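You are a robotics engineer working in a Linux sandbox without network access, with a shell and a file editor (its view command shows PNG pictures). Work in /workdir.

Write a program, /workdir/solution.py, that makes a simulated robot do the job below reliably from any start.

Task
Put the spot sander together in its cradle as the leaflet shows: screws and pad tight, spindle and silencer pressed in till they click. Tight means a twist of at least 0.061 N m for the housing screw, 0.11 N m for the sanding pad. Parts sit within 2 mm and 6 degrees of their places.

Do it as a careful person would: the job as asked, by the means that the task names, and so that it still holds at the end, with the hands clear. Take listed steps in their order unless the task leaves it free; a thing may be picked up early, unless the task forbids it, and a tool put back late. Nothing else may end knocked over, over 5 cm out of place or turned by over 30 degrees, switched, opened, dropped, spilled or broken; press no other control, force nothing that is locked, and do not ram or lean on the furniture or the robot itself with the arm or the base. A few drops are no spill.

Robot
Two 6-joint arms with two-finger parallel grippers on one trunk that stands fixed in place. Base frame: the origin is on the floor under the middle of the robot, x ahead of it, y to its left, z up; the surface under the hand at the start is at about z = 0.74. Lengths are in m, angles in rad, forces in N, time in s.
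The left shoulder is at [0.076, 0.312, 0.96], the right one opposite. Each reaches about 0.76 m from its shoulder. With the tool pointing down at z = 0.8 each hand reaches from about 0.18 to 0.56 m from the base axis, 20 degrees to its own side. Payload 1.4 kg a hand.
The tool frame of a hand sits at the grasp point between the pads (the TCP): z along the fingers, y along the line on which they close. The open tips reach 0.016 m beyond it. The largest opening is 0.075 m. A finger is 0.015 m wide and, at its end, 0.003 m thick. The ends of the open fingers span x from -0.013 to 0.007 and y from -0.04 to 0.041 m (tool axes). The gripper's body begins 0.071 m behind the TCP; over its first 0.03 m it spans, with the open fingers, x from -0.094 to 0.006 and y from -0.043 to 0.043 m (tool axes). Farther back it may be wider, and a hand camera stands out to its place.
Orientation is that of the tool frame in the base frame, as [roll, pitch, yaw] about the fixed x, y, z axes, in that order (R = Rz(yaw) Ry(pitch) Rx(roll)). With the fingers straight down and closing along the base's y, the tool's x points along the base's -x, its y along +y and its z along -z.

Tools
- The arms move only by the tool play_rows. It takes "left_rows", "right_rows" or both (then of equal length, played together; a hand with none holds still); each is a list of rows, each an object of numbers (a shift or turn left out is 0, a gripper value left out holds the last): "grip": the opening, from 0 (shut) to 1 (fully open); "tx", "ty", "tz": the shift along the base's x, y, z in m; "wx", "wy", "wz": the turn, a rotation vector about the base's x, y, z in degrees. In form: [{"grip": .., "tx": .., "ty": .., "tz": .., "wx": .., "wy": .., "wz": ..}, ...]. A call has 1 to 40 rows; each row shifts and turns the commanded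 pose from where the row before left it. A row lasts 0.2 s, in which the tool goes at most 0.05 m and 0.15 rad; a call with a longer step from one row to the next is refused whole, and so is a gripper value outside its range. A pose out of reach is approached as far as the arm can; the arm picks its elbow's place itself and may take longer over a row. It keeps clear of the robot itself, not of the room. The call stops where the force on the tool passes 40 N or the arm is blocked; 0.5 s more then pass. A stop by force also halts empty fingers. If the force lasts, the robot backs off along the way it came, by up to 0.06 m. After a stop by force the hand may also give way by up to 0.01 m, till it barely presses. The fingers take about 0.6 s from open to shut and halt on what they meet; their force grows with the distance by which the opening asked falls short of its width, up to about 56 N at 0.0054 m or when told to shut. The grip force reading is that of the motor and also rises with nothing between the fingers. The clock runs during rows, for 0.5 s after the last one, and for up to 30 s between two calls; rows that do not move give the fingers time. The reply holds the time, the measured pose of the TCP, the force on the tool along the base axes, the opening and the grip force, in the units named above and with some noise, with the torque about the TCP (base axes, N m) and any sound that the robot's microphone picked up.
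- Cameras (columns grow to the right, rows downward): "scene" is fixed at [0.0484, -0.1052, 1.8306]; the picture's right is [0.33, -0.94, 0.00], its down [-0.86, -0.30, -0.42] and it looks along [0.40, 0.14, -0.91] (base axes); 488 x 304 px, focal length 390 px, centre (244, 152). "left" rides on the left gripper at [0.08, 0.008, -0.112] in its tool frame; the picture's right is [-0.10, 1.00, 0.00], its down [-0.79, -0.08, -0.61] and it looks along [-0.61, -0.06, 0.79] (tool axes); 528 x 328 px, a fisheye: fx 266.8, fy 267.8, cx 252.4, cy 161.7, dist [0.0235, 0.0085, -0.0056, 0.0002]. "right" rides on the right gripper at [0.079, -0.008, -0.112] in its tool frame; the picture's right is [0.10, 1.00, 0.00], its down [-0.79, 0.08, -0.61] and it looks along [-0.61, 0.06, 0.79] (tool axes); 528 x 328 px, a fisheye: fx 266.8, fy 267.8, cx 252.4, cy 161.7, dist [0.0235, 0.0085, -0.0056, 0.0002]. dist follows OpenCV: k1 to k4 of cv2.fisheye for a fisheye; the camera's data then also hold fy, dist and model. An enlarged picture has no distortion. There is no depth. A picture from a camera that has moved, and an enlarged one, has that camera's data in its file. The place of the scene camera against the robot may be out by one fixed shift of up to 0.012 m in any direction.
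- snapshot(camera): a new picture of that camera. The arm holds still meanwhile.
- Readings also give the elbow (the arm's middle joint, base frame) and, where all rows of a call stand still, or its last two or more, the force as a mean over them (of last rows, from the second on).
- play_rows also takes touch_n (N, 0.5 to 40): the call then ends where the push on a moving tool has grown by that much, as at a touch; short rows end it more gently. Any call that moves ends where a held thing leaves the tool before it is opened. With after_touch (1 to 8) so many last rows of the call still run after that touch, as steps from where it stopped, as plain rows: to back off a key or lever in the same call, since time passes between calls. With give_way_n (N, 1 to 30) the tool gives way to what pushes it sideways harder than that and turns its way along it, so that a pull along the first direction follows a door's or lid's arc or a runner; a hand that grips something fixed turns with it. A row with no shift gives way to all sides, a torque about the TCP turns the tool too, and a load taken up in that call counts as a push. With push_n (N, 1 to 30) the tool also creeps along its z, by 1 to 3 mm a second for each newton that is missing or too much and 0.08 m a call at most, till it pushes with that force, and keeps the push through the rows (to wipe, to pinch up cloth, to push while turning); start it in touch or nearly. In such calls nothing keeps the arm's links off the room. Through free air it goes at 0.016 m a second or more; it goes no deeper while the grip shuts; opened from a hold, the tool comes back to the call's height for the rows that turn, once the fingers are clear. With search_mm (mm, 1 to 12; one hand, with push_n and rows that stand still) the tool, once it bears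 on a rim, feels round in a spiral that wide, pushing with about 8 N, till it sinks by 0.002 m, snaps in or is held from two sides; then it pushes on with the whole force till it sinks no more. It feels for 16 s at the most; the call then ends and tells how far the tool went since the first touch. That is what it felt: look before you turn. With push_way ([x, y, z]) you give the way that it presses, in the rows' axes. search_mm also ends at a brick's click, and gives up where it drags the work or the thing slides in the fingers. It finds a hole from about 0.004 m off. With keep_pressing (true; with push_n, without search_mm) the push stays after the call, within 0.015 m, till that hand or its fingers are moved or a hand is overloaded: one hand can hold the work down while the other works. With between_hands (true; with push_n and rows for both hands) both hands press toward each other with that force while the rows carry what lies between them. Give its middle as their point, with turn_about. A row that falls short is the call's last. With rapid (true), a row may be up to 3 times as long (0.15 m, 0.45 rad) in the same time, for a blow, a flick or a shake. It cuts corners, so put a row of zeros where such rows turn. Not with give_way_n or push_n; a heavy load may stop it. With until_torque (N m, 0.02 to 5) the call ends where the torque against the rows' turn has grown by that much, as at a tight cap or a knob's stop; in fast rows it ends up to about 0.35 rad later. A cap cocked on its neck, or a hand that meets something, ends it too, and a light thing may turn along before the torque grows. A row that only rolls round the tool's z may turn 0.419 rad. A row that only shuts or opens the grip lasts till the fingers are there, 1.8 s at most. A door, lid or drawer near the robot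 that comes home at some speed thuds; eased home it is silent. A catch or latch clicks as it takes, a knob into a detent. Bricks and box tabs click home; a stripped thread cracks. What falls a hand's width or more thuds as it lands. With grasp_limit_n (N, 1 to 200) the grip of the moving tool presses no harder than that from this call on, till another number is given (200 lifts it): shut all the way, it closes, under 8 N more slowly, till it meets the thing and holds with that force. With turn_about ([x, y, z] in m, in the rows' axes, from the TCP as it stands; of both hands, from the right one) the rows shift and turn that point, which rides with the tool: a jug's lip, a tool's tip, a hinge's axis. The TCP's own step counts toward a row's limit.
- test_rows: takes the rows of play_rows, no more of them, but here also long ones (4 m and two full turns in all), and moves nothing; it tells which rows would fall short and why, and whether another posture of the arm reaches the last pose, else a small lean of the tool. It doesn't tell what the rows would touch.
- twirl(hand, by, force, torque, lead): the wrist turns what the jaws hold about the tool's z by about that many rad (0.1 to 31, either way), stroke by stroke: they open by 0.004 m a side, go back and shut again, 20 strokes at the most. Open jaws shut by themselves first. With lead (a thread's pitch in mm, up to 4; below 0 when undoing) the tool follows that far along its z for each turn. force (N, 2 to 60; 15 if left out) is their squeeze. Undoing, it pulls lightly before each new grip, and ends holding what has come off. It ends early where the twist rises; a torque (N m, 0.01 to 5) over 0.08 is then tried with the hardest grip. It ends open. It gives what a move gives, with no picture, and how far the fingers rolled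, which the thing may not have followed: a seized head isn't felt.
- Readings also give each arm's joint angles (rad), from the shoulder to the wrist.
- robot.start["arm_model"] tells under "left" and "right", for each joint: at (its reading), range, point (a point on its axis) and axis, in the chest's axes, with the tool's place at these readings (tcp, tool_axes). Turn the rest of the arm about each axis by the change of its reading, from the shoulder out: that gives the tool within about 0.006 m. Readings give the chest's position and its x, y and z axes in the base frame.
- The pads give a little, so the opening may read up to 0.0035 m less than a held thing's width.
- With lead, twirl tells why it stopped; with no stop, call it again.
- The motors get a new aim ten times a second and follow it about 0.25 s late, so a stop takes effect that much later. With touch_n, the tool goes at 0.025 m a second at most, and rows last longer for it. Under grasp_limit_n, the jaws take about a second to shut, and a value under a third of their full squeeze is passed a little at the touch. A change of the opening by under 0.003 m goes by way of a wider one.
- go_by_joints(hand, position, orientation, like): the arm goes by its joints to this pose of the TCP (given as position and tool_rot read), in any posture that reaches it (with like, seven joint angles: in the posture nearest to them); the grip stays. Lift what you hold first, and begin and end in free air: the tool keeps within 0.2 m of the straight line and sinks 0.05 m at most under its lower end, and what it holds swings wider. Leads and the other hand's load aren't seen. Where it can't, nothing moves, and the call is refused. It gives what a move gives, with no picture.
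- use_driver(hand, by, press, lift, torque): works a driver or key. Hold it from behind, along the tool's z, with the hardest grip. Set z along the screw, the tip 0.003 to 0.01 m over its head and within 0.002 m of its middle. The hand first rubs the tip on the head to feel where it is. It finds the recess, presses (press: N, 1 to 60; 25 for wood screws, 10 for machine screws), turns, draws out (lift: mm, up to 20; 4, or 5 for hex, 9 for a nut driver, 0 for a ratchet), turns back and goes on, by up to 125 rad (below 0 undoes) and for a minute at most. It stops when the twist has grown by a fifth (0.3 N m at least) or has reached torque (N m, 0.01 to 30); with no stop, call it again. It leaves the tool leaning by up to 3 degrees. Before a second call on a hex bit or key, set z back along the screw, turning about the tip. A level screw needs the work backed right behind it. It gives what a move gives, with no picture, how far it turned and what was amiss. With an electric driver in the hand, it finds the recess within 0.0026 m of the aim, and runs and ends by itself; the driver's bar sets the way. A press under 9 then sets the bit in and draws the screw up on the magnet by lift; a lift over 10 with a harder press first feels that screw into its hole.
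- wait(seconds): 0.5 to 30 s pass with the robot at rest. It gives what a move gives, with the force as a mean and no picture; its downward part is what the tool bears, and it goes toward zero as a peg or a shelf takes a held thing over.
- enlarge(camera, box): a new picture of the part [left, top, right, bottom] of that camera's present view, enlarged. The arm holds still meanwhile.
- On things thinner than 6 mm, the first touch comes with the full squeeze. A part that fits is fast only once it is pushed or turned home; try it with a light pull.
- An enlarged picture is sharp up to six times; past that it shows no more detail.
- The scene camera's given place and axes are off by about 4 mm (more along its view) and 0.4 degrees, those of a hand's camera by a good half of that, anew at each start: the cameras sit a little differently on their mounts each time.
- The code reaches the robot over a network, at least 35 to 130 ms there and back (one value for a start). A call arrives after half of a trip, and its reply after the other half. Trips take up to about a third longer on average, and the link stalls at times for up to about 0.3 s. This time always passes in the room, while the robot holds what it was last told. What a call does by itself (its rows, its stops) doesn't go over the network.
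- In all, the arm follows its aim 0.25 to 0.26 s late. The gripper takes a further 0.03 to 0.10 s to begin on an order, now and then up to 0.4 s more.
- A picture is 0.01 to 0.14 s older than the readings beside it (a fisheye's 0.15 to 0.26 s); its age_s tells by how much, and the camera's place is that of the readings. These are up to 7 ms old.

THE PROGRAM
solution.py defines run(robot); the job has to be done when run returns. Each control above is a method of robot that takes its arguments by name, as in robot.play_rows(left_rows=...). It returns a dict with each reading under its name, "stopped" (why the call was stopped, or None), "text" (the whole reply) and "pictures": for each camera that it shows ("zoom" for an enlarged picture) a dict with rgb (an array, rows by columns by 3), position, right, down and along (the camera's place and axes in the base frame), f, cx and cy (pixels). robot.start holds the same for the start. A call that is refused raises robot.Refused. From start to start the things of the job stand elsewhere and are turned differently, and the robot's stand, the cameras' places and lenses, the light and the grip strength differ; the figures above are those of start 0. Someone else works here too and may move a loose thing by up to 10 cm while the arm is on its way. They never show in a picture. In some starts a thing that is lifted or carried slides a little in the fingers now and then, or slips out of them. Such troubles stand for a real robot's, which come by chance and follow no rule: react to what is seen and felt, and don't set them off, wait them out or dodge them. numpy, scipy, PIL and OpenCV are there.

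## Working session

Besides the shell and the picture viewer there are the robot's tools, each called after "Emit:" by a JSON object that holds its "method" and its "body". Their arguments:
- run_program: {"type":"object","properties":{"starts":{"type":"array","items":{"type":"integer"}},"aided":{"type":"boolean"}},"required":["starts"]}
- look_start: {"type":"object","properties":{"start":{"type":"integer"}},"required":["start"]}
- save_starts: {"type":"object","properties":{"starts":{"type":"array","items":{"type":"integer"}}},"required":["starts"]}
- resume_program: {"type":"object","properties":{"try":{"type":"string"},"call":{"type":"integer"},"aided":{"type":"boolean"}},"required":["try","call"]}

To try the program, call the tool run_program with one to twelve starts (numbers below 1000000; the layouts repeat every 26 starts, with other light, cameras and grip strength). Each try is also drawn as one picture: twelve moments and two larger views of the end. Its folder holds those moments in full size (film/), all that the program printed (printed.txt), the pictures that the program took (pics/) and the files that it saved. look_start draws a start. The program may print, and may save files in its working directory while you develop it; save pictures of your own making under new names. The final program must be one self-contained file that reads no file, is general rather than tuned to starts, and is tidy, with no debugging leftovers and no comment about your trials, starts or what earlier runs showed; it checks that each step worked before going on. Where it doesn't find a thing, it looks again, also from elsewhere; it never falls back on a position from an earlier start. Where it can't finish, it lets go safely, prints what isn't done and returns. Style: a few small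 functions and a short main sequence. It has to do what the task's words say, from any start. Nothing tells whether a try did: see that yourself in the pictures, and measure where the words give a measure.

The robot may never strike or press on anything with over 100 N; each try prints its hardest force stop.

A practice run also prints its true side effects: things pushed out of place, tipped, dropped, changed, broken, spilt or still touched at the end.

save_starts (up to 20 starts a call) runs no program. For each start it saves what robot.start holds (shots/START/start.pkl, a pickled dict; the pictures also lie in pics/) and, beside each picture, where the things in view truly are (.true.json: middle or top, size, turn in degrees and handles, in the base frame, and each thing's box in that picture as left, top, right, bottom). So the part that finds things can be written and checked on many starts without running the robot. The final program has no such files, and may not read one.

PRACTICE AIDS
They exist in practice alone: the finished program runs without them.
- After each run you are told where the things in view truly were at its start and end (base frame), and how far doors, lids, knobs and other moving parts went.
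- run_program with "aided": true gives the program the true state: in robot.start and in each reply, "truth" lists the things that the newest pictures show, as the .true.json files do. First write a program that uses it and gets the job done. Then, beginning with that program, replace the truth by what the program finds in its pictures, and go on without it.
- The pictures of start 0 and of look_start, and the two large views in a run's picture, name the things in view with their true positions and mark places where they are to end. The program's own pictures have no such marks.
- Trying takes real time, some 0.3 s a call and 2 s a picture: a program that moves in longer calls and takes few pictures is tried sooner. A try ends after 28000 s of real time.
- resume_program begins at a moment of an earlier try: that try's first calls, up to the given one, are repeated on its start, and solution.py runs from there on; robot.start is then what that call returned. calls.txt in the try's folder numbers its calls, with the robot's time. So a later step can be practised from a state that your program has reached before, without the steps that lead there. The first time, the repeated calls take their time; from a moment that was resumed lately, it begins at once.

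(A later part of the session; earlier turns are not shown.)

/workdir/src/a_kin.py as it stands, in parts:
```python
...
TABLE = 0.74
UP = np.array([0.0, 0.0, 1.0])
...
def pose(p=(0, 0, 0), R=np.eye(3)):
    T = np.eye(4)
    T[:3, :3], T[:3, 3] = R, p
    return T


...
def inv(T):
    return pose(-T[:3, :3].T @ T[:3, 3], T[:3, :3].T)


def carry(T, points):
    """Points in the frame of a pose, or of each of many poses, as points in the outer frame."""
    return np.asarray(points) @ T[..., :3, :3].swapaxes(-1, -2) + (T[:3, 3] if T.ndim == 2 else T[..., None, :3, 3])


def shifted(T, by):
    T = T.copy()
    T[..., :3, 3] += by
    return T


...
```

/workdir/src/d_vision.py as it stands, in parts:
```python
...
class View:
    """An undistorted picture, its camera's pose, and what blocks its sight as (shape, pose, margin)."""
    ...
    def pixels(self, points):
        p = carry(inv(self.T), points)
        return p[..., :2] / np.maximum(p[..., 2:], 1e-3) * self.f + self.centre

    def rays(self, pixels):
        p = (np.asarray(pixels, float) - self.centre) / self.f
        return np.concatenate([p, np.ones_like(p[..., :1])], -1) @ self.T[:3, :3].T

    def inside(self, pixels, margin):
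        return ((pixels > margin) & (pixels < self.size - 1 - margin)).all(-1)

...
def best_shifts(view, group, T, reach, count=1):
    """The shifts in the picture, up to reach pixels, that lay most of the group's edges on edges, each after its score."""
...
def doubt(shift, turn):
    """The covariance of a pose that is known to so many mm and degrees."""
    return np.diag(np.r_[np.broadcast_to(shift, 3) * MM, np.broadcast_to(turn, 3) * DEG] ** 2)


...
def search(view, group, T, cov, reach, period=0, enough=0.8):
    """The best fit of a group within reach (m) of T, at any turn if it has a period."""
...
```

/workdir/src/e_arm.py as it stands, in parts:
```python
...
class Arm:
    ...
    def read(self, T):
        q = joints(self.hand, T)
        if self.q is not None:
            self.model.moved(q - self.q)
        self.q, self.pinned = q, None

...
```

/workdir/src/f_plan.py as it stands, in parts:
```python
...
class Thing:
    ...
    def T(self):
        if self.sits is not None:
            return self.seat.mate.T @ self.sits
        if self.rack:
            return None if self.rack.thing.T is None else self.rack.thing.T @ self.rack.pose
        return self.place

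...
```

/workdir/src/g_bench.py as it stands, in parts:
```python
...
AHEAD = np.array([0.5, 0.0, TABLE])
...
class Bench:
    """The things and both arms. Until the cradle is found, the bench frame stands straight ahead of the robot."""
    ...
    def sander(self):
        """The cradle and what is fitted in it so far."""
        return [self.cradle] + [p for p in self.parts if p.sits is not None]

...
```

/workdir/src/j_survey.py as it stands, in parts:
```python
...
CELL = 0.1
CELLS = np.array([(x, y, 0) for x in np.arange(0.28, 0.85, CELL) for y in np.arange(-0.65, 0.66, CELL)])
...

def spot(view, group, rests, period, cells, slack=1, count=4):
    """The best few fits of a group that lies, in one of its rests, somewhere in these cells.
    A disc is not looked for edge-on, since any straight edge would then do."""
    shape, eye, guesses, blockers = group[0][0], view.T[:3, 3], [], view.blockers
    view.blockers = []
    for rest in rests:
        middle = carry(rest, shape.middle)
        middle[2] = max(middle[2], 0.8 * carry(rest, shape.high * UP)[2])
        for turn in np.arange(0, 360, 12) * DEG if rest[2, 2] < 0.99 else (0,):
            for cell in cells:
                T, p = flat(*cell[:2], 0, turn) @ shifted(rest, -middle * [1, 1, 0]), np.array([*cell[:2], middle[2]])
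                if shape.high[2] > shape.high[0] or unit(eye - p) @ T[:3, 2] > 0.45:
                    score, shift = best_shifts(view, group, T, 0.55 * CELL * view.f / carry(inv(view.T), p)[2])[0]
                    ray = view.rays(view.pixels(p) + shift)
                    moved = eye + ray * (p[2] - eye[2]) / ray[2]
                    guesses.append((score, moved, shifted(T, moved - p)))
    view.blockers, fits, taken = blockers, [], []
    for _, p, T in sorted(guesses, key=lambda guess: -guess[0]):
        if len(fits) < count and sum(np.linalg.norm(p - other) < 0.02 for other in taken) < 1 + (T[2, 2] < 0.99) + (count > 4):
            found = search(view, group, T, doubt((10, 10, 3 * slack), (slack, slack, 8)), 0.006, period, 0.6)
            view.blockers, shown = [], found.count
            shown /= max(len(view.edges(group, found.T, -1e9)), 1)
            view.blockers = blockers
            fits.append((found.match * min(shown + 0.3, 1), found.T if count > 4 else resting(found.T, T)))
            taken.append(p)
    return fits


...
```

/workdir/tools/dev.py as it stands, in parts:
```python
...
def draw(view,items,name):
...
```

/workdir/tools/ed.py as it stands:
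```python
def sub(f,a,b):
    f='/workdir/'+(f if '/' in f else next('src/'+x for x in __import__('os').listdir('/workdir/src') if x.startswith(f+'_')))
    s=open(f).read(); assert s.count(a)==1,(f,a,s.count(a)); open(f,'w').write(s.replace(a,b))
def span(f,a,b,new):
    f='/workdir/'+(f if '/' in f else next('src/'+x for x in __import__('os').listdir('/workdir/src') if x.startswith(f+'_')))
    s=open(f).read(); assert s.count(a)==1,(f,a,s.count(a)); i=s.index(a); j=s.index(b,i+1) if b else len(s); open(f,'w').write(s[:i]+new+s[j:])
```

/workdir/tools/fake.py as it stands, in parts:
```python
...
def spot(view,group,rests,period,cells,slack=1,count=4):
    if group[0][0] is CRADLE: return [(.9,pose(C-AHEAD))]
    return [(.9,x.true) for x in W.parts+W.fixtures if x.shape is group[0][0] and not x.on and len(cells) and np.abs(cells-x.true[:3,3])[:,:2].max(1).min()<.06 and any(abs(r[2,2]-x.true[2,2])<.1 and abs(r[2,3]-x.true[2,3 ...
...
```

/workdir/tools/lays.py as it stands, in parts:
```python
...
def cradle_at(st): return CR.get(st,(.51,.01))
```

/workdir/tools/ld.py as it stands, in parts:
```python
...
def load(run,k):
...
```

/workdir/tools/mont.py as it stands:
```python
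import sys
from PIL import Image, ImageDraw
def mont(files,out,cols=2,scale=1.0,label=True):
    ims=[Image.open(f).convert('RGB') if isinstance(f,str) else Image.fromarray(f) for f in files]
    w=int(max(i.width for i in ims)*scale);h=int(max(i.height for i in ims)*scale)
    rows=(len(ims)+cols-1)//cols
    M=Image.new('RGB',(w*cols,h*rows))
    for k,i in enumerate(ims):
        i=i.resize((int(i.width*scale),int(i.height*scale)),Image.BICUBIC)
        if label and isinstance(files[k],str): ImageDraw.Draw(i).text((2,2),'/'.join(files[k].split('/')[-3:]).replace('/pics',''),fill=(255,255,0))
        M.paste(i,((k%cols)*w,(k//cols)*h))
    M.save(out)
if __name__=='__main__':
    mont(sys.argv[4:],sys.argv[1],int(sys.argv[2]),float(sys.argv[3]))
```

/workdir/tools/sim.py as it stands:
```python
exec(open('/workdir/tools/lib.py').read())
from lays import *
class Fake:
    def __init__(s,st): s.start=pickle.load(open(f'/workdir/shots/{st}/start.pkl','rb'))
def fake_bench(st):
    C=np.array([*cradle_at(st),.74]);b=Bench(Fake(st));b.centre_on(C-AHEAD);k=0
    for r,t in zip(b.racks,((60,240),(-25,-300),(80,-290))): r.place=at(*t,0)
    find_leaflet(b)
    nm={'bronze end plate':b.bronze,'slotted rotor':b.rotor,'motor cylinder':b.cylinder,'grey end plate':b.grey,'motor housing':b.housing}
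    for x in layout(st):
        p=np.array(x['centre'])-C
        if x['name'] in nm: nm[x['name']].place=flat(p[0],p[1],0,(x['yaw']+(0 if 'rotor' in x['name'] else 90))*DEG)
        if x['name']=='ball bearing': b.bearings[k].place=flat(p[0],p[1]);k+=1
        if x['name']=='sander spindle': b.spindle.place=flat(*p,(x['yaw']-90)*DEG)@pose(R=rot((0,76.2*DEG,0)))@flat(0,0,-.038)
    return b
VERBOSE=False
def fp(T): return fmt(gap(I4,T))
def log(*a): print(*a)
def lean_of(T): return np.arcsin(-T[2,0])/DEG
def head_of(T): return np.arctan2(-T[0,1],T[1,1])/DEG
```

```bash
cd /workdir; for s in 2 5 7 17 0; do grep -h "^[0-9]* cradle\|^[0-9]* leaflet" runs/024_start$s/log.txt | tr '\n' ';'; echo; ls runs/024_start$s/pics | head -3 | tr '\n' ' '; echo; done; cat tools/lays.py | head -30; cat tools/lib.py | head -40; python3 - <<'EOF'
import pickle,numpy as np
np.set_printoptions(precision=2,suppress=True)
for s in range(20):
    p=pickle.load(open(f'/workdir/shots/{s}/start.pkl','rb'))['pictures']['scene'];print(s,np.array(p['position']),np.array(p['along']),round(p['f']),p['rgb'].shape)
EOF
```

```text
1 cradle 0.44 [-63.7 141.9 -0.0 0.0 0.0 1.9];1 leaflet 0.36 [212.5 -22.0 0.0 0.0 0.0 -15.0];
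000_left.json 000_left.png 000_right.json 
1 cradle 0.37 [109.8 347.0 -0.0 0.0 0.0 -1.3];6 cradle 0.49 [8.0 49.5 -0.0 0.0 0.0 -0.4];6 leaflet 0.36 [181.0 -15.5 0.0 0.0 0.0 0.0];
000_left.json 000_left.png 000_right.json 
1 cradle 0.87 [13.7 115.0 -0.0 0.0 0.0 -0.1];1 leaflet 0.38 [191.0 -41.0 0.0 0.0 0.0 3.7];
000_left.json 000_left.png 000_right.json 
1 cradle 0.51 [12.8 62.0 -0.0 0.0 0.0 0.4];1 leaflet 0.33 [162.5 97.0 0.0 0.0 0.0 -10.6];
000_left.json 000_left.png 000_right.json 
1 cradle 0.83 [13.9 11.8 0.0 0.0 0.0 0.2];1 leaflet 0.4 [168.5 -53.0 0.0 0.0 0.0 -0.9];
000_left.json 000_left.png 000_right.json 
import json,glob,numpy as np
def layout(st):
    out=[]
    for f in sorted(glob.glob(f'/workdir/shots/{st}/pics/*.true.json')):
        for x in json.load(open(f))['things']:
            if not any(y['name']==x['name'] and np.allclose(y['centre'],x['centre']) for y in out): out.append(x)
    return out
CR={6:(.51,-.09),15:(.51,-.09),1:(.51,-.04),4:(.51,-.04),8:(.51,-.04),14:(.51,-.04),5:(.51,.06),7:(.51,.11),19:(.46,-.14)}
def cradle_at(st): return CR.get(st,(.51,.01))
import sys,pickle,glob,time,json
sys.path[:0]=['/workdir/tools']
from mont import mont
for f in sorted(glob.glob('/workdir/src/[a-y]_*.py')): exec(compile(open(f).read(),f,'exec'))
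np.set_printoptions(precision=2,suppress=True,linewidth=200)
def draw(view,items,scale=1):
    im=cv2.resize(view.rgb,None,fx=scale,fy=scale,interpolation=cv2.INTER_CUBIC)
    for group,T in items:
        s=view.edges(group,T)
        if len(s)<1: continue
        uv,n,sg=view.project(s,T);o,c=view.nearest_edges(uv,n,sg,2)
        for p,oo in zip((uv+.5)*scale-.5,o):
            cv2.circle(im,(int(p[0]*16),int(p[1]*16)),14,(0,255,0) if abs(oo)<1 else (255,0,255),-1,cv2.LINE_AA,4)
    return im
def readpose(r,h): return pose(r[h+'_position'],Rotation.from_euler('xyz',r[h+'_tool_rot']).as_matrix())
I4=np.eye(4)
def fmt(d): return '['+' '.join('%.2f'%x for x in np.r_[d[:3]/MM,d[3:]/DEG])+']'
def bundle(make,par,items,iters=6,reach=(6,4,3,3,2,2),free=None):
    """items: list of [view,T]; make(par)->group; refine par and T's"""
    names=[k for k in par if free is None or k in free]
    for it in range(iters):
        g=make(par);gs=[make({**par,k:par[k]+1e-3}) for k in names]
        H=np.eye(len(names))*.05;b=np.zeros(len(names))
        for item in items:
            v,T=item
            T=item[1]=fit([v],g,T,doubt(20,10),(reach[it],2,2)).T
            def allpts(g):
                out=[]
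                for sh,at in g:
                    P,D,dk=sh.outline(carry(inv(T@at),v.T[:3,3]));out.append(np.stack([carry(at,P),D@at[:3,:3].T,dk@at[:3,:3].T],1))
                return np.vstack(out)
            S=allpts(g);X=carry(T,S[:,0])
            ok=v.inside(v.pixels(X),4)&~v.blocked(X,[(s,T@a,-.12*MM) for s,a in g]+v.blockers)
            uv,n,sg=v.project(S[ok],T);o,c=v.nearest_edges(uv,n,sg,reach[it])
            cols=[]
            for g2 in gs:
                S2=allpts(g2)
                cols.append(((v.pixels(carry(T,S2[ok,0]))-uv)*n).sum(1)/1e-3 if len(S2)==len(S) else np.zeros(ok.sum()))
            Jp=np.array(cols).T
            Jt=np.array([((v.pixels(carry(nudged(T,e*1e-6),S[ok,0]))-uv)*n).sum(1)/1e-6 for e in np.eye(6)]).T
0 [ 0.05 -0.11  1.83] [ 0.4   0.14 -0.91] 390 (304, 488, 3)
1 [0.03 0.37 1.68] [ 0.38 -0.47 -0.79] 418 (304, 488, 3)
2 [0.2  0.87 1.1 ] [ 0.28 -0.92 -0.28] 397 (304, 488, 3)
3 [ 0.14 -0.1   1.81] [ 0.23  0.14 -0.96] 326 (304, 488, 3)
4 [0.1  0.44 1.69] [ 0.34 -0.46 -0.82] 418 (304, 488, 3)
5 [0.13 0.91 1.09] [ 0.36 -0.9  -0.26] 418 (304, 488, 3)
6 [ 0.17 -0.02  1.87] [ 0.2  -0.04 -0.98] 359 (304, 488, 3)
7 [0.19 0.94 1.15] [ 0.27 -0.91 -0.33] 397 (304, 488, 3)
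8 [0.21 0.27 1.76] [ 0.22 -0.28 -0.94] 396 (304, 488, 3)
9 [0.32 0.93 1.17] [ 0.18 -0.93 -0.33] 418 (304, 488, 3)
10 [ 0.06 -0.06  1.81] [ 0.38  0.09 -0.92] 369 (304, 488, 3)
11 [0.1  0.42 1.7 ] [ 0.3  -0.34 -0.89] 314 (304, 488, 3)
12 [0.16 0.8  1.2 ] [ 0.36 -0.85 -0.39] 386 (304, 488, 3)
13 [0.21 0.64 1.58] [ 0.27 -0.63 -0.72] 418 (304, 488, 3)
14 [-0.09  0.04  2.15] [ 0.35 -0.09 -0.93] 418 (304, 488, 3)
15 [ 0.21 -0.05  1.87] [ 0.22 -0.02 -0.97] 375 (304, 488, 3)
16 [0.   0.03 2.18] [ 0.33 -0.06 -0.94] 418 (304, 488, 3)
17 [0.29 0.83 1.15] [ 0.19 -0.92 -0.35] 382 (304, 488, 3)
18 [ 0.07 -0.03  1.81] [ 0.37  0.03 -0.93] 360 (304, 488, 3)
19 [-0.07 -0.89  1.13] [ 0.54  0.77 -0.35] 418 (304, 488, 3)
```

```bash
cd /workdir; ls runs/024_start2/pics | sed -n 1,12p | tr '\n' ' '; cat > tools/an22.py <<'EOF'
exec(open('/workdir/tools/sim.py').read())
from PIL import Image
ims=[]
for s in map(int,sys.argv[1:]):
    f=sorted(glob.glob(f'/workdir/runs/024_start{s}/pics/*zoom*.json'))[0];d=json.load(open(f));d['rgb']=np.array(Image.open(f[:-4]+'png').convert('RGB'))
    b=Bench(Fake(s));view=View(d);view.T=shifted(view.T,-AHEAD);cells=CELLS+TABLE*UP-AHEAD;cells=cells[view.inside(view.pixels(cells),0)]
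    group=[(t.shape,t.T) for t in b.sander()];t0=time.time()
    fits=spot(view,group,[np.eye(4)],0,cells,1,16);true=pose(np.array([*cradle_at(s),.74])-AHEAD)
    ft=search(view,group,true,doubt((10,10,3),(1,1,8)),.012,0,.6)
    print(s,d['rgb'].shape,len(cells),'true',fp(true),'%.2f'%ft.match,ft.count,fp(ft.T),'t %.1f'%(time.time()-t0),[('%.2f'%m,(T[:2,3]*1e3).round().tolist()) for m,T in fits if m>.35])
    ims.append(draw(view,[(group,ft.T)]))
cv2.imwrite('/workdir/v/a.png',np.hstack(ims)[...,::-1])
EOF
python3 tools/an22.py 2 5 17; sed -n '/^def best_shifts/,/^def doubt/p' src/d_vision.py
```

```text
000_left.json 000_left.png 000_right.json 000_right.png 000_scene.json 000_scene.png 001_zoom.json 001_zoom.png 003_zoom.json 003_zoom.png 006_zoom.json 006_zoom.png 2 (304, 488, 3) 67 true [10.00 10.00 0.00 0.00 0.00 0.00] 0.85 816 [10.63 13.14 -2.43 0.41 -0.44 -0.40] t 0.3 [('0.37', [109.0, 293.0]), ('0.36', [77.0, 247.0]), ('0.44', [-64.0, 142.0])]
5 (304, 488, 3) 68 true [10.00 60.00 0.00 0.00 0.00 0.00] 0.82 810 [14.81 63.57 0.53 -0.16 0.19 0.34] t 0.2 [('0.37', [110.0, 347.0])]
17 (304, 488, 3) 65 true [10.00 10.00 0.00 0.00 0.00 0.00] 0.77 842 [19.18 20.47 -2.54 0.22 0.40 0.00] t 0.5 [('0.51', [13.0, 62.0]), ('0.38', [32.0, 127.0]), ('0.40', [-41.0, 151.0]), ('0.39', [-40.0, 152.0])]
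def best_shifts(view, group, T, reach, count=1):
    """The shifts in the picture, up to reach pixels, that lay most of the group's edges on edges, each after its score."""
    reach = min(reach, 260)
    samples = view.edges(group, T, -reach / 2)
    if len(samples) < 10:
        return [(0, np.zeros(2))]
    uv, normal, _ = view.project(samples[::1 + len(samples) // 500], T)
    r, maps = int(reach / 2) + 1, view.edge_maps()
    bins = np.round(np.arctan2(normal[:, 1], normal[:, 0]) * 8 / np.pi).astype(int) % 8
    score = np.zeros((2 * r + 1, 2 * r + 1), np.float32)
    for (x, y), k in zip(np.round(uv / 2 - 0.25).astype(int) + BORDER, bins):
        score += maps[k][y - r:y + r + 1, x - r:x + r + 1]
    peaks = np.argwhere(score == cv2.dilate(score, np.ones((7, 7))))
    peaks = peaks[np.argsort(-score[tuple(peaks.T)])[:count]]
    return [(score[y, x] / len(uv), 2.0 * np.array([x - r, y - r])) for y, x in peaks]


def swung(view, T, shift):
    """T turned about the camera so that it moves by that shift in the picture."""
    eye = view.T[:3, 3]
    at = np.clip(view.pixels(T[:3, 3]), 0, view.size)
    a, b = unit(view.rays([at, at + shift]))
    R = rot(np.cross(a, b))
    return pose(eye + R @ (T[:3, 3] - eye), R @ T[:3, :3])


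def doubt(shift, turn):
```

```bash
cd /workdir; cat > /tmp/p.py <<'EOF'
exec(open('/workdir/tools/ed.py').read())
sub('j','''                    score, shift = best_shifts(view, group, T, 0.55 * CELL * view.f / carry(inv(view.T), p)[2])[0]
                    ray = view.rays(view.pixels(p) + shift)
                    moved = eye + ray * (p[2] - eye[2]) / ray[2]
                    guesses.append((score, moved, shifted(T, moved - p)))
''','''                    for score, shift in best_shifts(view, group, T, 0.55 * CELL * view.f / carry(inv(view.T), p)[2], 1 + count // 20):
                        ray = view.rays(view.pixels(p) + shift)
                        moved = eye + ray * (p[2] - eye[2]) / ray[2]
                        guesses.append((score, moved, shifted(T, moved - p)))
''')
sub('j','+ (count > 4):','+ (slack > 4):')
sub('j','found.T if count > 4 else','found.T if slack > 4 else')
EOF
cp -r src old/src_024b; python3 /tmp/p.py; sed -i 's/cells,1,16)/cells,1,60)/; s/for m,T in fits if m>.35/for m,T in fits if m>.45/; s/print(s,d/print(len(fits),int(np.argmax([m for m,T in fits])),s,d/' tools/an22.py; python3 tools/an22.py 2 5 17 7 0 13
```

```text
27 3 2 (304, 488, 3) 67 true [10.00 10.00 0.00 0.00 0.00 0.00] 0.85 816 [10.63 13.14 -2.43 0.41 -0.44 -0.40] t 0.8 []
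16 5 5 (304, 488, 3) 68 true [10.00 60.00 0.00 0.00 0.00 0.00] 0.82 810 [14.81 63.57 0.53 -0.16 0.19 0.34] t 0.4 []
47 1 17 (304, 488, 3) 65 true [10.00 10.00 0.00 0.00 0.00 0.00] 0.77 842 [19.18 20.47 -2.54 0.22 0.40 0.00] t 1.3 [('0.51', [13.0, 62.0]), ('0.76', [18.0, 25.0])]
27 0 7 (304, 488, 3) 68 true [10.00 110.00 0.00 0.00 0.00 0.00] 0.87 839 [14.18 113.66 -2.86 0.28 0.06 -0.14] t 0.7 [('0.87', [14.0, 115.0]), ('0.45', [-35.0, 131.0])]
60 23 0 (304, 488, 3) 54 true [10.00 10.00 0.00 0.00 0.00 0.00] 0.83 935 [13.85 11.79 0.20 0.07 -0.06 0.17] t 1.7 [('0.83', [14.0, 12.0]), ('0.83', [14.0, 12.0])]
60 0 13 (304, 488, 3) 53 true [10.00 10.00 0.00 0.00 0.00 0.00] 0.84 911 [12.31 5.79 0.74 0.00 -0.28 0.38] t 1.7 [('0.84', [12.0, 6.0]), ('0.45', [-121.0, -492.0]), ('0.45', [-120.0, -434.0]), ('0.45', [26.0, -297.0]), ('0.45', [274.0, -184.0]), ('0.46', [9.0, 58.0])]
```

```bash
cd /workdir; python3 tools/an22.py 2 5 >/dev/null; sed -n '/def edge_maps/,/^    def [a-z_]*(/p' src/d_vision.py; grep -n "BORDER" src/d_vision.py | head -3
```

```text
    def edge_maps(self):
        """How clearly an edge runs through each pixel, for eight directions, at half size."""
        if not hasattr(self, 'maps'):
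            half = cv2.resize(self.tone, None, fx=0.5, fy=0.5, interpolation=cv2.INTER_AREA)
            gx, gy = cv2.Sobel(half, -1, 1, 0) / 4, cv2.Sobel(half, -1, 0, 1) / 4
            whole = np.sqrt((gx ** 2 + gy ** 2).sum(2)) + 1e-6
            self.maps = []
            for a in np.arange(8) * np.pi / 8:
                part = np.linalg.norm(gx * np.cos(a) + gy * np.sin(a), axis=2).astype(np.float32)
                clarity = cv2.GaussianBlur((part / whole) ** 6 * whole ** 2 / (whole ** 2 + 0.02), (0, 0), 0.8)
                self.maps.append(np.pad(clarity, BORDER, constant_values=0.15))
        return self.maps


FAINT_EDGE, CLEAR_EDGE, BORDER = 0.035, 0.12, 200


def best_shifts(view, group, T, reach, count=1):
    """The shifts in the picture, up to reach pixels, that lay most of the group's edges on edges, each after its score."""
    reach = min(reach, 260)
    samples = view.edges(group, T, -reach / 2)
    if len(samples) < 10:
        return [(0, np.zeros(2))]
    uv, normal, _ = view.project(samples[::1 + len(samples) // 500], T)
    r, maps = int(reach / 2) + 1, view.edge_maps()
    bins = np.round(np.arctan2(normal[:, 1], normal[:, 0]) * 8 / np.pi).astype(int) % 8
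    score = np.zeros((2 * r + 1, 2 * r + 1), np.float32)
    for (x, y), k in zip(np.round(uv / 2 - 0.25).astype(int) + BORDER, bins):
        score += maps[k][y - r:y + r + 1, x - r:x + r + 1]
    peaks = np.argwhere(score == cv2.dilate(score, np.ones((7, 7))))
    peaks = peaks[np.argsort(-score[tuple(peaks.T)])[:count]]
    return [(score[y, x] / len(uv), 2.0 * np.array([x - r, y - r])) for y, x in peaks]


def swung(view, T, shift):
    """T turned about the camera so that it moves by that shift in the picture."""
    eye = view.T[:3, 3]
    at = np.clip(view.pixels(T[:3, 3]), 0, view.size)
    a, b = unit(view.rays([at, at + shift]))
    R = rot(np.cross(a, b))
    return pose(eye + R @ (T[:3, 3] - eye), R @ T[:3, :3])


def doubt(shift, turn):
    """The covariance of a pose that is known to so many mm and degrees."""
    return np.diag(np.r_[np.broadcast_to(shift, 3) * MM, np.broadcast_to(turn, 3) * DEG] ** 2)


Fit = namedtuple('Fit', 'T cov match count')


def fit(views, group, T, cov, reaches=(8, 5, 3, 2), prior=None):
    """Refines the pose of a group of shapes on the edges in the views. match is the share of edges found.

    A seventh unknown, the group's size, keeps a small thing's distance from being trusted too much.
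    """
    prior, stiffness = T if prior is None else prior, block_diag(np.linalg.inv(cov), 1)
    H, hits = stiffness, np.zeros(0)
    size = max((shape.high - shape.low)[:2].min() for shape, _ in group)
    for k, reach in enumerate(reaches):
        if k in (0, len(reaches) - 2):
            seen = [(view, view.edges(group, T)) for view in views]
            seen = [(view, samples) for view, samples in seen if len(samples) > 3]
        if not seen:
            break
        rows, offsets, clarity = [], [], []
        for view, samples in seen:
            uv, normal, signed = view.project(samples, T)
            offset, clear = view.nearest_edges(uv, normal, signed, reach)
            X = carry(T, samples[:, 0])
            p = carry(inv(view.T), X)
            pull = np.c_[normal, -(normal * p[:, :2]).sum(1) / p[:, 2]] * view.f / p[:, 2:] @ view.T[:3, :3].T
            rows.append(np.c_[pull, np.cross(X - T[:3, 3], pull)])
            offsets.append(offset)
            clarity.append(clear)
        J, offset, clarity = np.vstack(rows), np.concatenate(offsets), np.concatenate(clarity)
        J = np.c_[J, J[:, :3] @ (T[:3, 3] - views[0].T[:3, 3]) * SIZE_NOISE / size]
        d, home = np.zeros(7), np.r_[gap(T, prior), 0]
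        for width in (1.0, 0.6, 0.4, 0.35):
            w = clarity / (1 + ((offset - J @ d) / (width * reach)) ** 2) ** 2 / EDGE_NOISE ** 2
            H = J.T @ (J * w[:, None]) + stiffness
            d = np.linalg.solve(H, J.T @ (w * offset) + stiffness @ home)
        hits = np.exp(-0.5 * (offset - J @ d) ** 2) * np.minimum(clarity * 2, 1)
        T = nudged(T, d[:6])
    return Fit(T, np.linalg.inv(H)[:6, :6], hits.sum() / max(len(hits), 12), len(hits))


EDGE_NOISE, SIZE_NOISE = 1.5, 0.12 * MM


def best_turn(view, group, T, period):
    """T turned about its own z to where the group's holes, slots and marks show best."""
    def score(turned):
80:        return cv2.remap(image, pixels[..., 0], pixels[..., 1], cv2.INTER_LINEAR, borderMode=cv2.BORDER_REPLICATE)
108:                self.maps.append(np.pad(clarity, BORDER, constant_values=0.15))
112:FAINT_EDGE, CLEAR_EDGE, BORDER = 0.035, 0.12, 200
```

View /workdir/v/a.png

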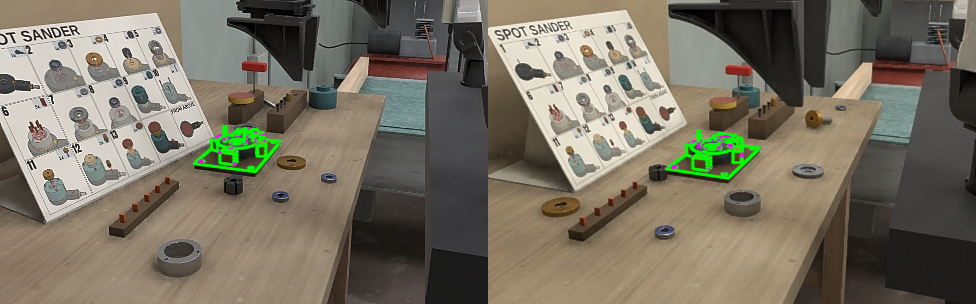

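```bash
cd /workdir; cp old/src_024b/j_survey.py src/; cat > /tmp/p.py <<'EOF'
exec(open('/workdir/tools/ed.py').read())
sub('j','slack=1, count=4):','slack=1, count=4, cell_size=CELL):')
sub('j','0.55 * CELL * view.f','0.55 * cell_size * view.f')
sub('j','+ (count > 4):','+ (slack > 4):')
sub('j','found.T if count > 4 else','found.T if slack > 4 else')
EOF
python3 /tmp/p.py; cat > tools/an22.py <<'EOF'
exec(open('/workdir/tools/sim.py').read())
from PIL import Image
for s in map(int,sys.argv[1:]):
    b=Bench(Fake(s));fs=sorted(glob.glob(f'/workdir/runs/024_start{s}/pics/*zoom*.json'))
    ds=[b.robot.start['pictures']['scene']]
    if fs: d=json.load(open(fs[0]));d['rgb']=np.array(Image.open(fs[0][:-4]+'png').convert('RGB'));ds.append(d)
    for d in ds:
        view=View(d);view.T=shifted(view.T,-AHEAD);cells=np.array([(x,y,0) for x in np.arange(-.15,.16,.03) for y in np.arange(-.27,.28,.03)])
        group=[(t.shape,t.T) for t in b.sander()];t0=time.time()
        fits=spot(view,group,[np.eye(4)],0,cells,1,200,.03);true=pose(np.array([*cradle_at(s),.74])-AHEAD)
        m,T=max(fits,key=lambda f:f[0])
        print(s,len(fits),int(np.argmax([m for m,T in fits])),'%.2f'%m,((T-true)[:2,3]*1e3).round(),'false %.2f'%max(m for m,T in fits if np.linalg.norm((T-true)[:2,3])>.025),'t %.1f'%(time.time()-t0))
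EOF
python3 tools/an22.py 2 5 17 7 9 12 19 0 1 3 11 14 16 18
```

```text
2 7 0 0.36 [-71. 198.] false 0.36 t 0.2
2 6 0 0.34 [-70. 196.] false 0.34 t 0.2Traceback (most recent call last):
  File "/workdir/tools/an22.py", line 11, in <module>
    m,T=max(fits,key=lambda f:f[0])
        ~~~^^^^^^^^^^^^^^^^^^^^^^^^
ValueError: max() iterable argument is empty
```

```bash
cd /workdir; cp old/src_024b/j_survey.py src/; cat > /tmp/p.py <<'EOF'
exec(open('/workdir/tools/ed.py').read())
sub('j','+ (count > 4):','+ (slack > 4):')
sub('j','found.T if count > 4 else','found.T if slack > 4 else')
sub('j','if shape.high[2] > shape.high[0] or unit','if len(group) > 1 or shape.high[2] > shape.high[0] or unit')
EOF
python3 /tmp/p.py; sed -i 's/cells=np.array(\[(x,y,0).*/cells=CELLS+TABLE*UP-AHEAD;cells=cells[view.inside(view.pixels(cells),0)]/; s/cells,1,200,.03)/cells,1,20)/' tools/an22.py; python3 tools/an22.py 2 5 17 7 9 12 19 0 1 3 4 6 8 10 11 13 14 15 16 18
```

```text
2 20 3 0.78 [ 1. -0.] false 0.55 t 0.7
2 20 0 0.84 [0. 5.] false 0.48 t 0.7
5 20 1 0.79 [5. 3.] false 0.63 t 0.7
5 20 1 0.82 [4. 5.] false 0.60 t 0.7
17 20 0 0.75 [ 8. 15.] false 0.52 t 0.7
17 20 0 0.77 [ 8. 13.] false 0.51 t 0.7
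7 20 2 0.64 [-3. 24.] false 0.61 t 0.7
7 20 0 0.87 [4. 5.] false 0.51 t 0.7
9 20 0 0.78 [-9. 12.] false 0.68 t 0.7
12 20 1 0.77 [-0.  8.] false 0.52 t 0.7
19 20 0 0.81 [ 6. -3.] false 0.51 t 0.8
0 20 0 0.73 [3. 2.] false 0.47 t 0.8
0 20 0 0.83 [4. 2.] false 0.39 t 0.7
1 20 0 0.73 [-7. 18.] false 0.49 t 0.7
1 20 0 0.84 [-6. 17.] false 0.43 t 0.7
3 20 0 0.78 [-7. -9.] false 0.49 t 0.9
3 20 0 0.83 [-6. -8.] false 0.39 t 0.7
4 20 0 0.75 [ 7. -2.] false 0.49 t 0.8
6 20 11 0.79 [-3. 13.] false 0.54 t 0.8
6 20 6 0.85 [-2. 13.] false 0.43 t 0.7
8 20 0 0.76 [-2. -2.] false 0.48 t 0.7
10 20 0 0.77 [ 0. -8.] false 0.52 t 0.8
11 20 0 0.71 [8. 5.] false 0.53 t 0.8
11 20 0 0.84 [9. 4.] false 0.45 t 0.7
13 20 0 0.79 [ 2. -5.] false 0.49 t 0.7
13 20 0 0.84 [ 2. -4.] false 0.48 t 0.7
14 20 0 0.76 [-4.  6.] false 0.55 t 0.8
15 20 9 0.78 [-9. -3.] false 0.48 t 0.8
16 20 0 0.77 [-7. -5.] false 0.53 t 0.8
16 20 7 0.86 [-6. -5.] false 0.45 t 0.7
18 20 0 0.76 [-7.  4.] false 0.49 t 0.8
18 20 0 0.85 [-6.  4.] false 0.41 t 0.7
```

```bash
cd /workdir; awk '/===== 22/,0' runs/024_start17/log.txt | grep "onto\|stroke\|screw down\|resync" | cut -c1-120 | head -24; awk '/===== 22/,0' runs/024_start13/log.txt | grep "onto\|stroke\|screw down\|resync" | cut -c1-120 | head -14
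```

```text
1028 ##### screw down pad left 140 lean 30.0
1038    onto 8 [-1.9 1.5 -1.6 0.2 0.2 -0.1] w 60.6 height 2.9
1039    stroke 136 miss [-0.41 -1.84  3.  ] z 2.4 w 60.6 
1040    stroke 136 miss [-0.29 -1.9   2.24] z 1.8 w 60.3 
1041    stroke 136 miss [ 1.64 -1.84  4.1 ] z 4.4 w 60.3 
1042    stroke 136 miss [ 0.63 -1.97  0.53] z 0.8 w 60.3 
1043    stroke 136 miss [ 1.74 -1.54  3.41] z 3.8 w 60.3 
1044    stroke 136 miss [ 0.75 -2.12  2.73] z 2.7 w 60.1 
1045    stroke 136 miss [ 1.99 -1.41  3.98] z 4.4 w 60.1 
1046    stroke 136 miss [ 1.19 -1.9   2.96] z 3.2 w 59.8 
1047    stroke 48 miss [ 1.68 -1.96  3.24] z 3.6 w 59.8 
1055    onto 8 [-3.1 3.9 -0.6 0.6 0.8 -0.1] w 60.1 height -0.4
1063    onto 8 [-4.2 2.6 0.2 0.8 0.7 -0.0] w 60.1 height -0.7
1071    onto 8 [-3.6 3.0 -0.6 0.7 0.9 0.0] w 60.1 height -0.8
1075 ##### screw down pad left 148 lean 36.0
1082    onto 8 [-1.6 4.4 9.2 1.0 -0.1 -0.2] w 0.8 height -0.3
1089    onto 8 [-1.4 4.1 8.0 0.9 -0.2 -0.2] w 0.0 height -0.7
1096    onto 8 [-2.6 4.5 7.9 1.3 0.2 -0.1] w 0.0 height -0.3
1100 ##### screw down pad left 148 lean 36.0
1106    onto 8 [-3.8 3.8 -0.9 1.2 0.9 -0.1] w 60.1 height -0.3
1112    onto 8 [-1.1 3.8 7.6 1.0 -0.1 -0.0] w 0.0 height -0.6
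1120    onto 8 [-4.3 3.4 -1.5 0.9 1.0 -0.2] w 60.3 height 0.2
1125    resync [-1.3 4.4 -1.7 0.5 -0.4 0.5]
738 ##### screw down pad left 128 lean 36.0
746    onto 8 [-0.5 -1.3 -1.4 -0.0 0.0 -0.1] w 60.8 height 3.7
747    stroke 124 miss [11.12  1.21 10.71] z 15.3 w 0.0 
753    onto 8 [-1.0 -1.0 -3.2 0.0 0.3 -0.1] w 60.8 height 3.2
754    stroke 124 miss [-2.98  0.29 -1.11] z -2.6 w 60.8 
755    stroke 124 miss [-3.68  0.89 -1.76] z -3.6 w 60.8 
756    stroke 124 miss [-2.94  0.67 -3.61] z -4.7 w 60.4 
757    stroke 124 miss [-0.69  0.48 -0.82] z -1.1 w 60.4 
758    stroke 124 miss [-1.98  0.17 -2.82] z -3.4 w 60.4 
759    stroke 124 miss [-2.24  0.84 -2.53] z -3.4 w 60.8 
760    stroke 124 miss [-2.79  0.81 -2.52] z -3.7 w 60.8 
761    stroke 124 miss [-1.49  0.23 -2.53] z -2.9 w 61.2 
768    onto 8 [-1.7 -0.7 -1.6 0.1 0.1 -0.0] w 60.4 height -0.2
772    resync [1.8 1.4 4.9 -0.3 -0.4 0.4]
```

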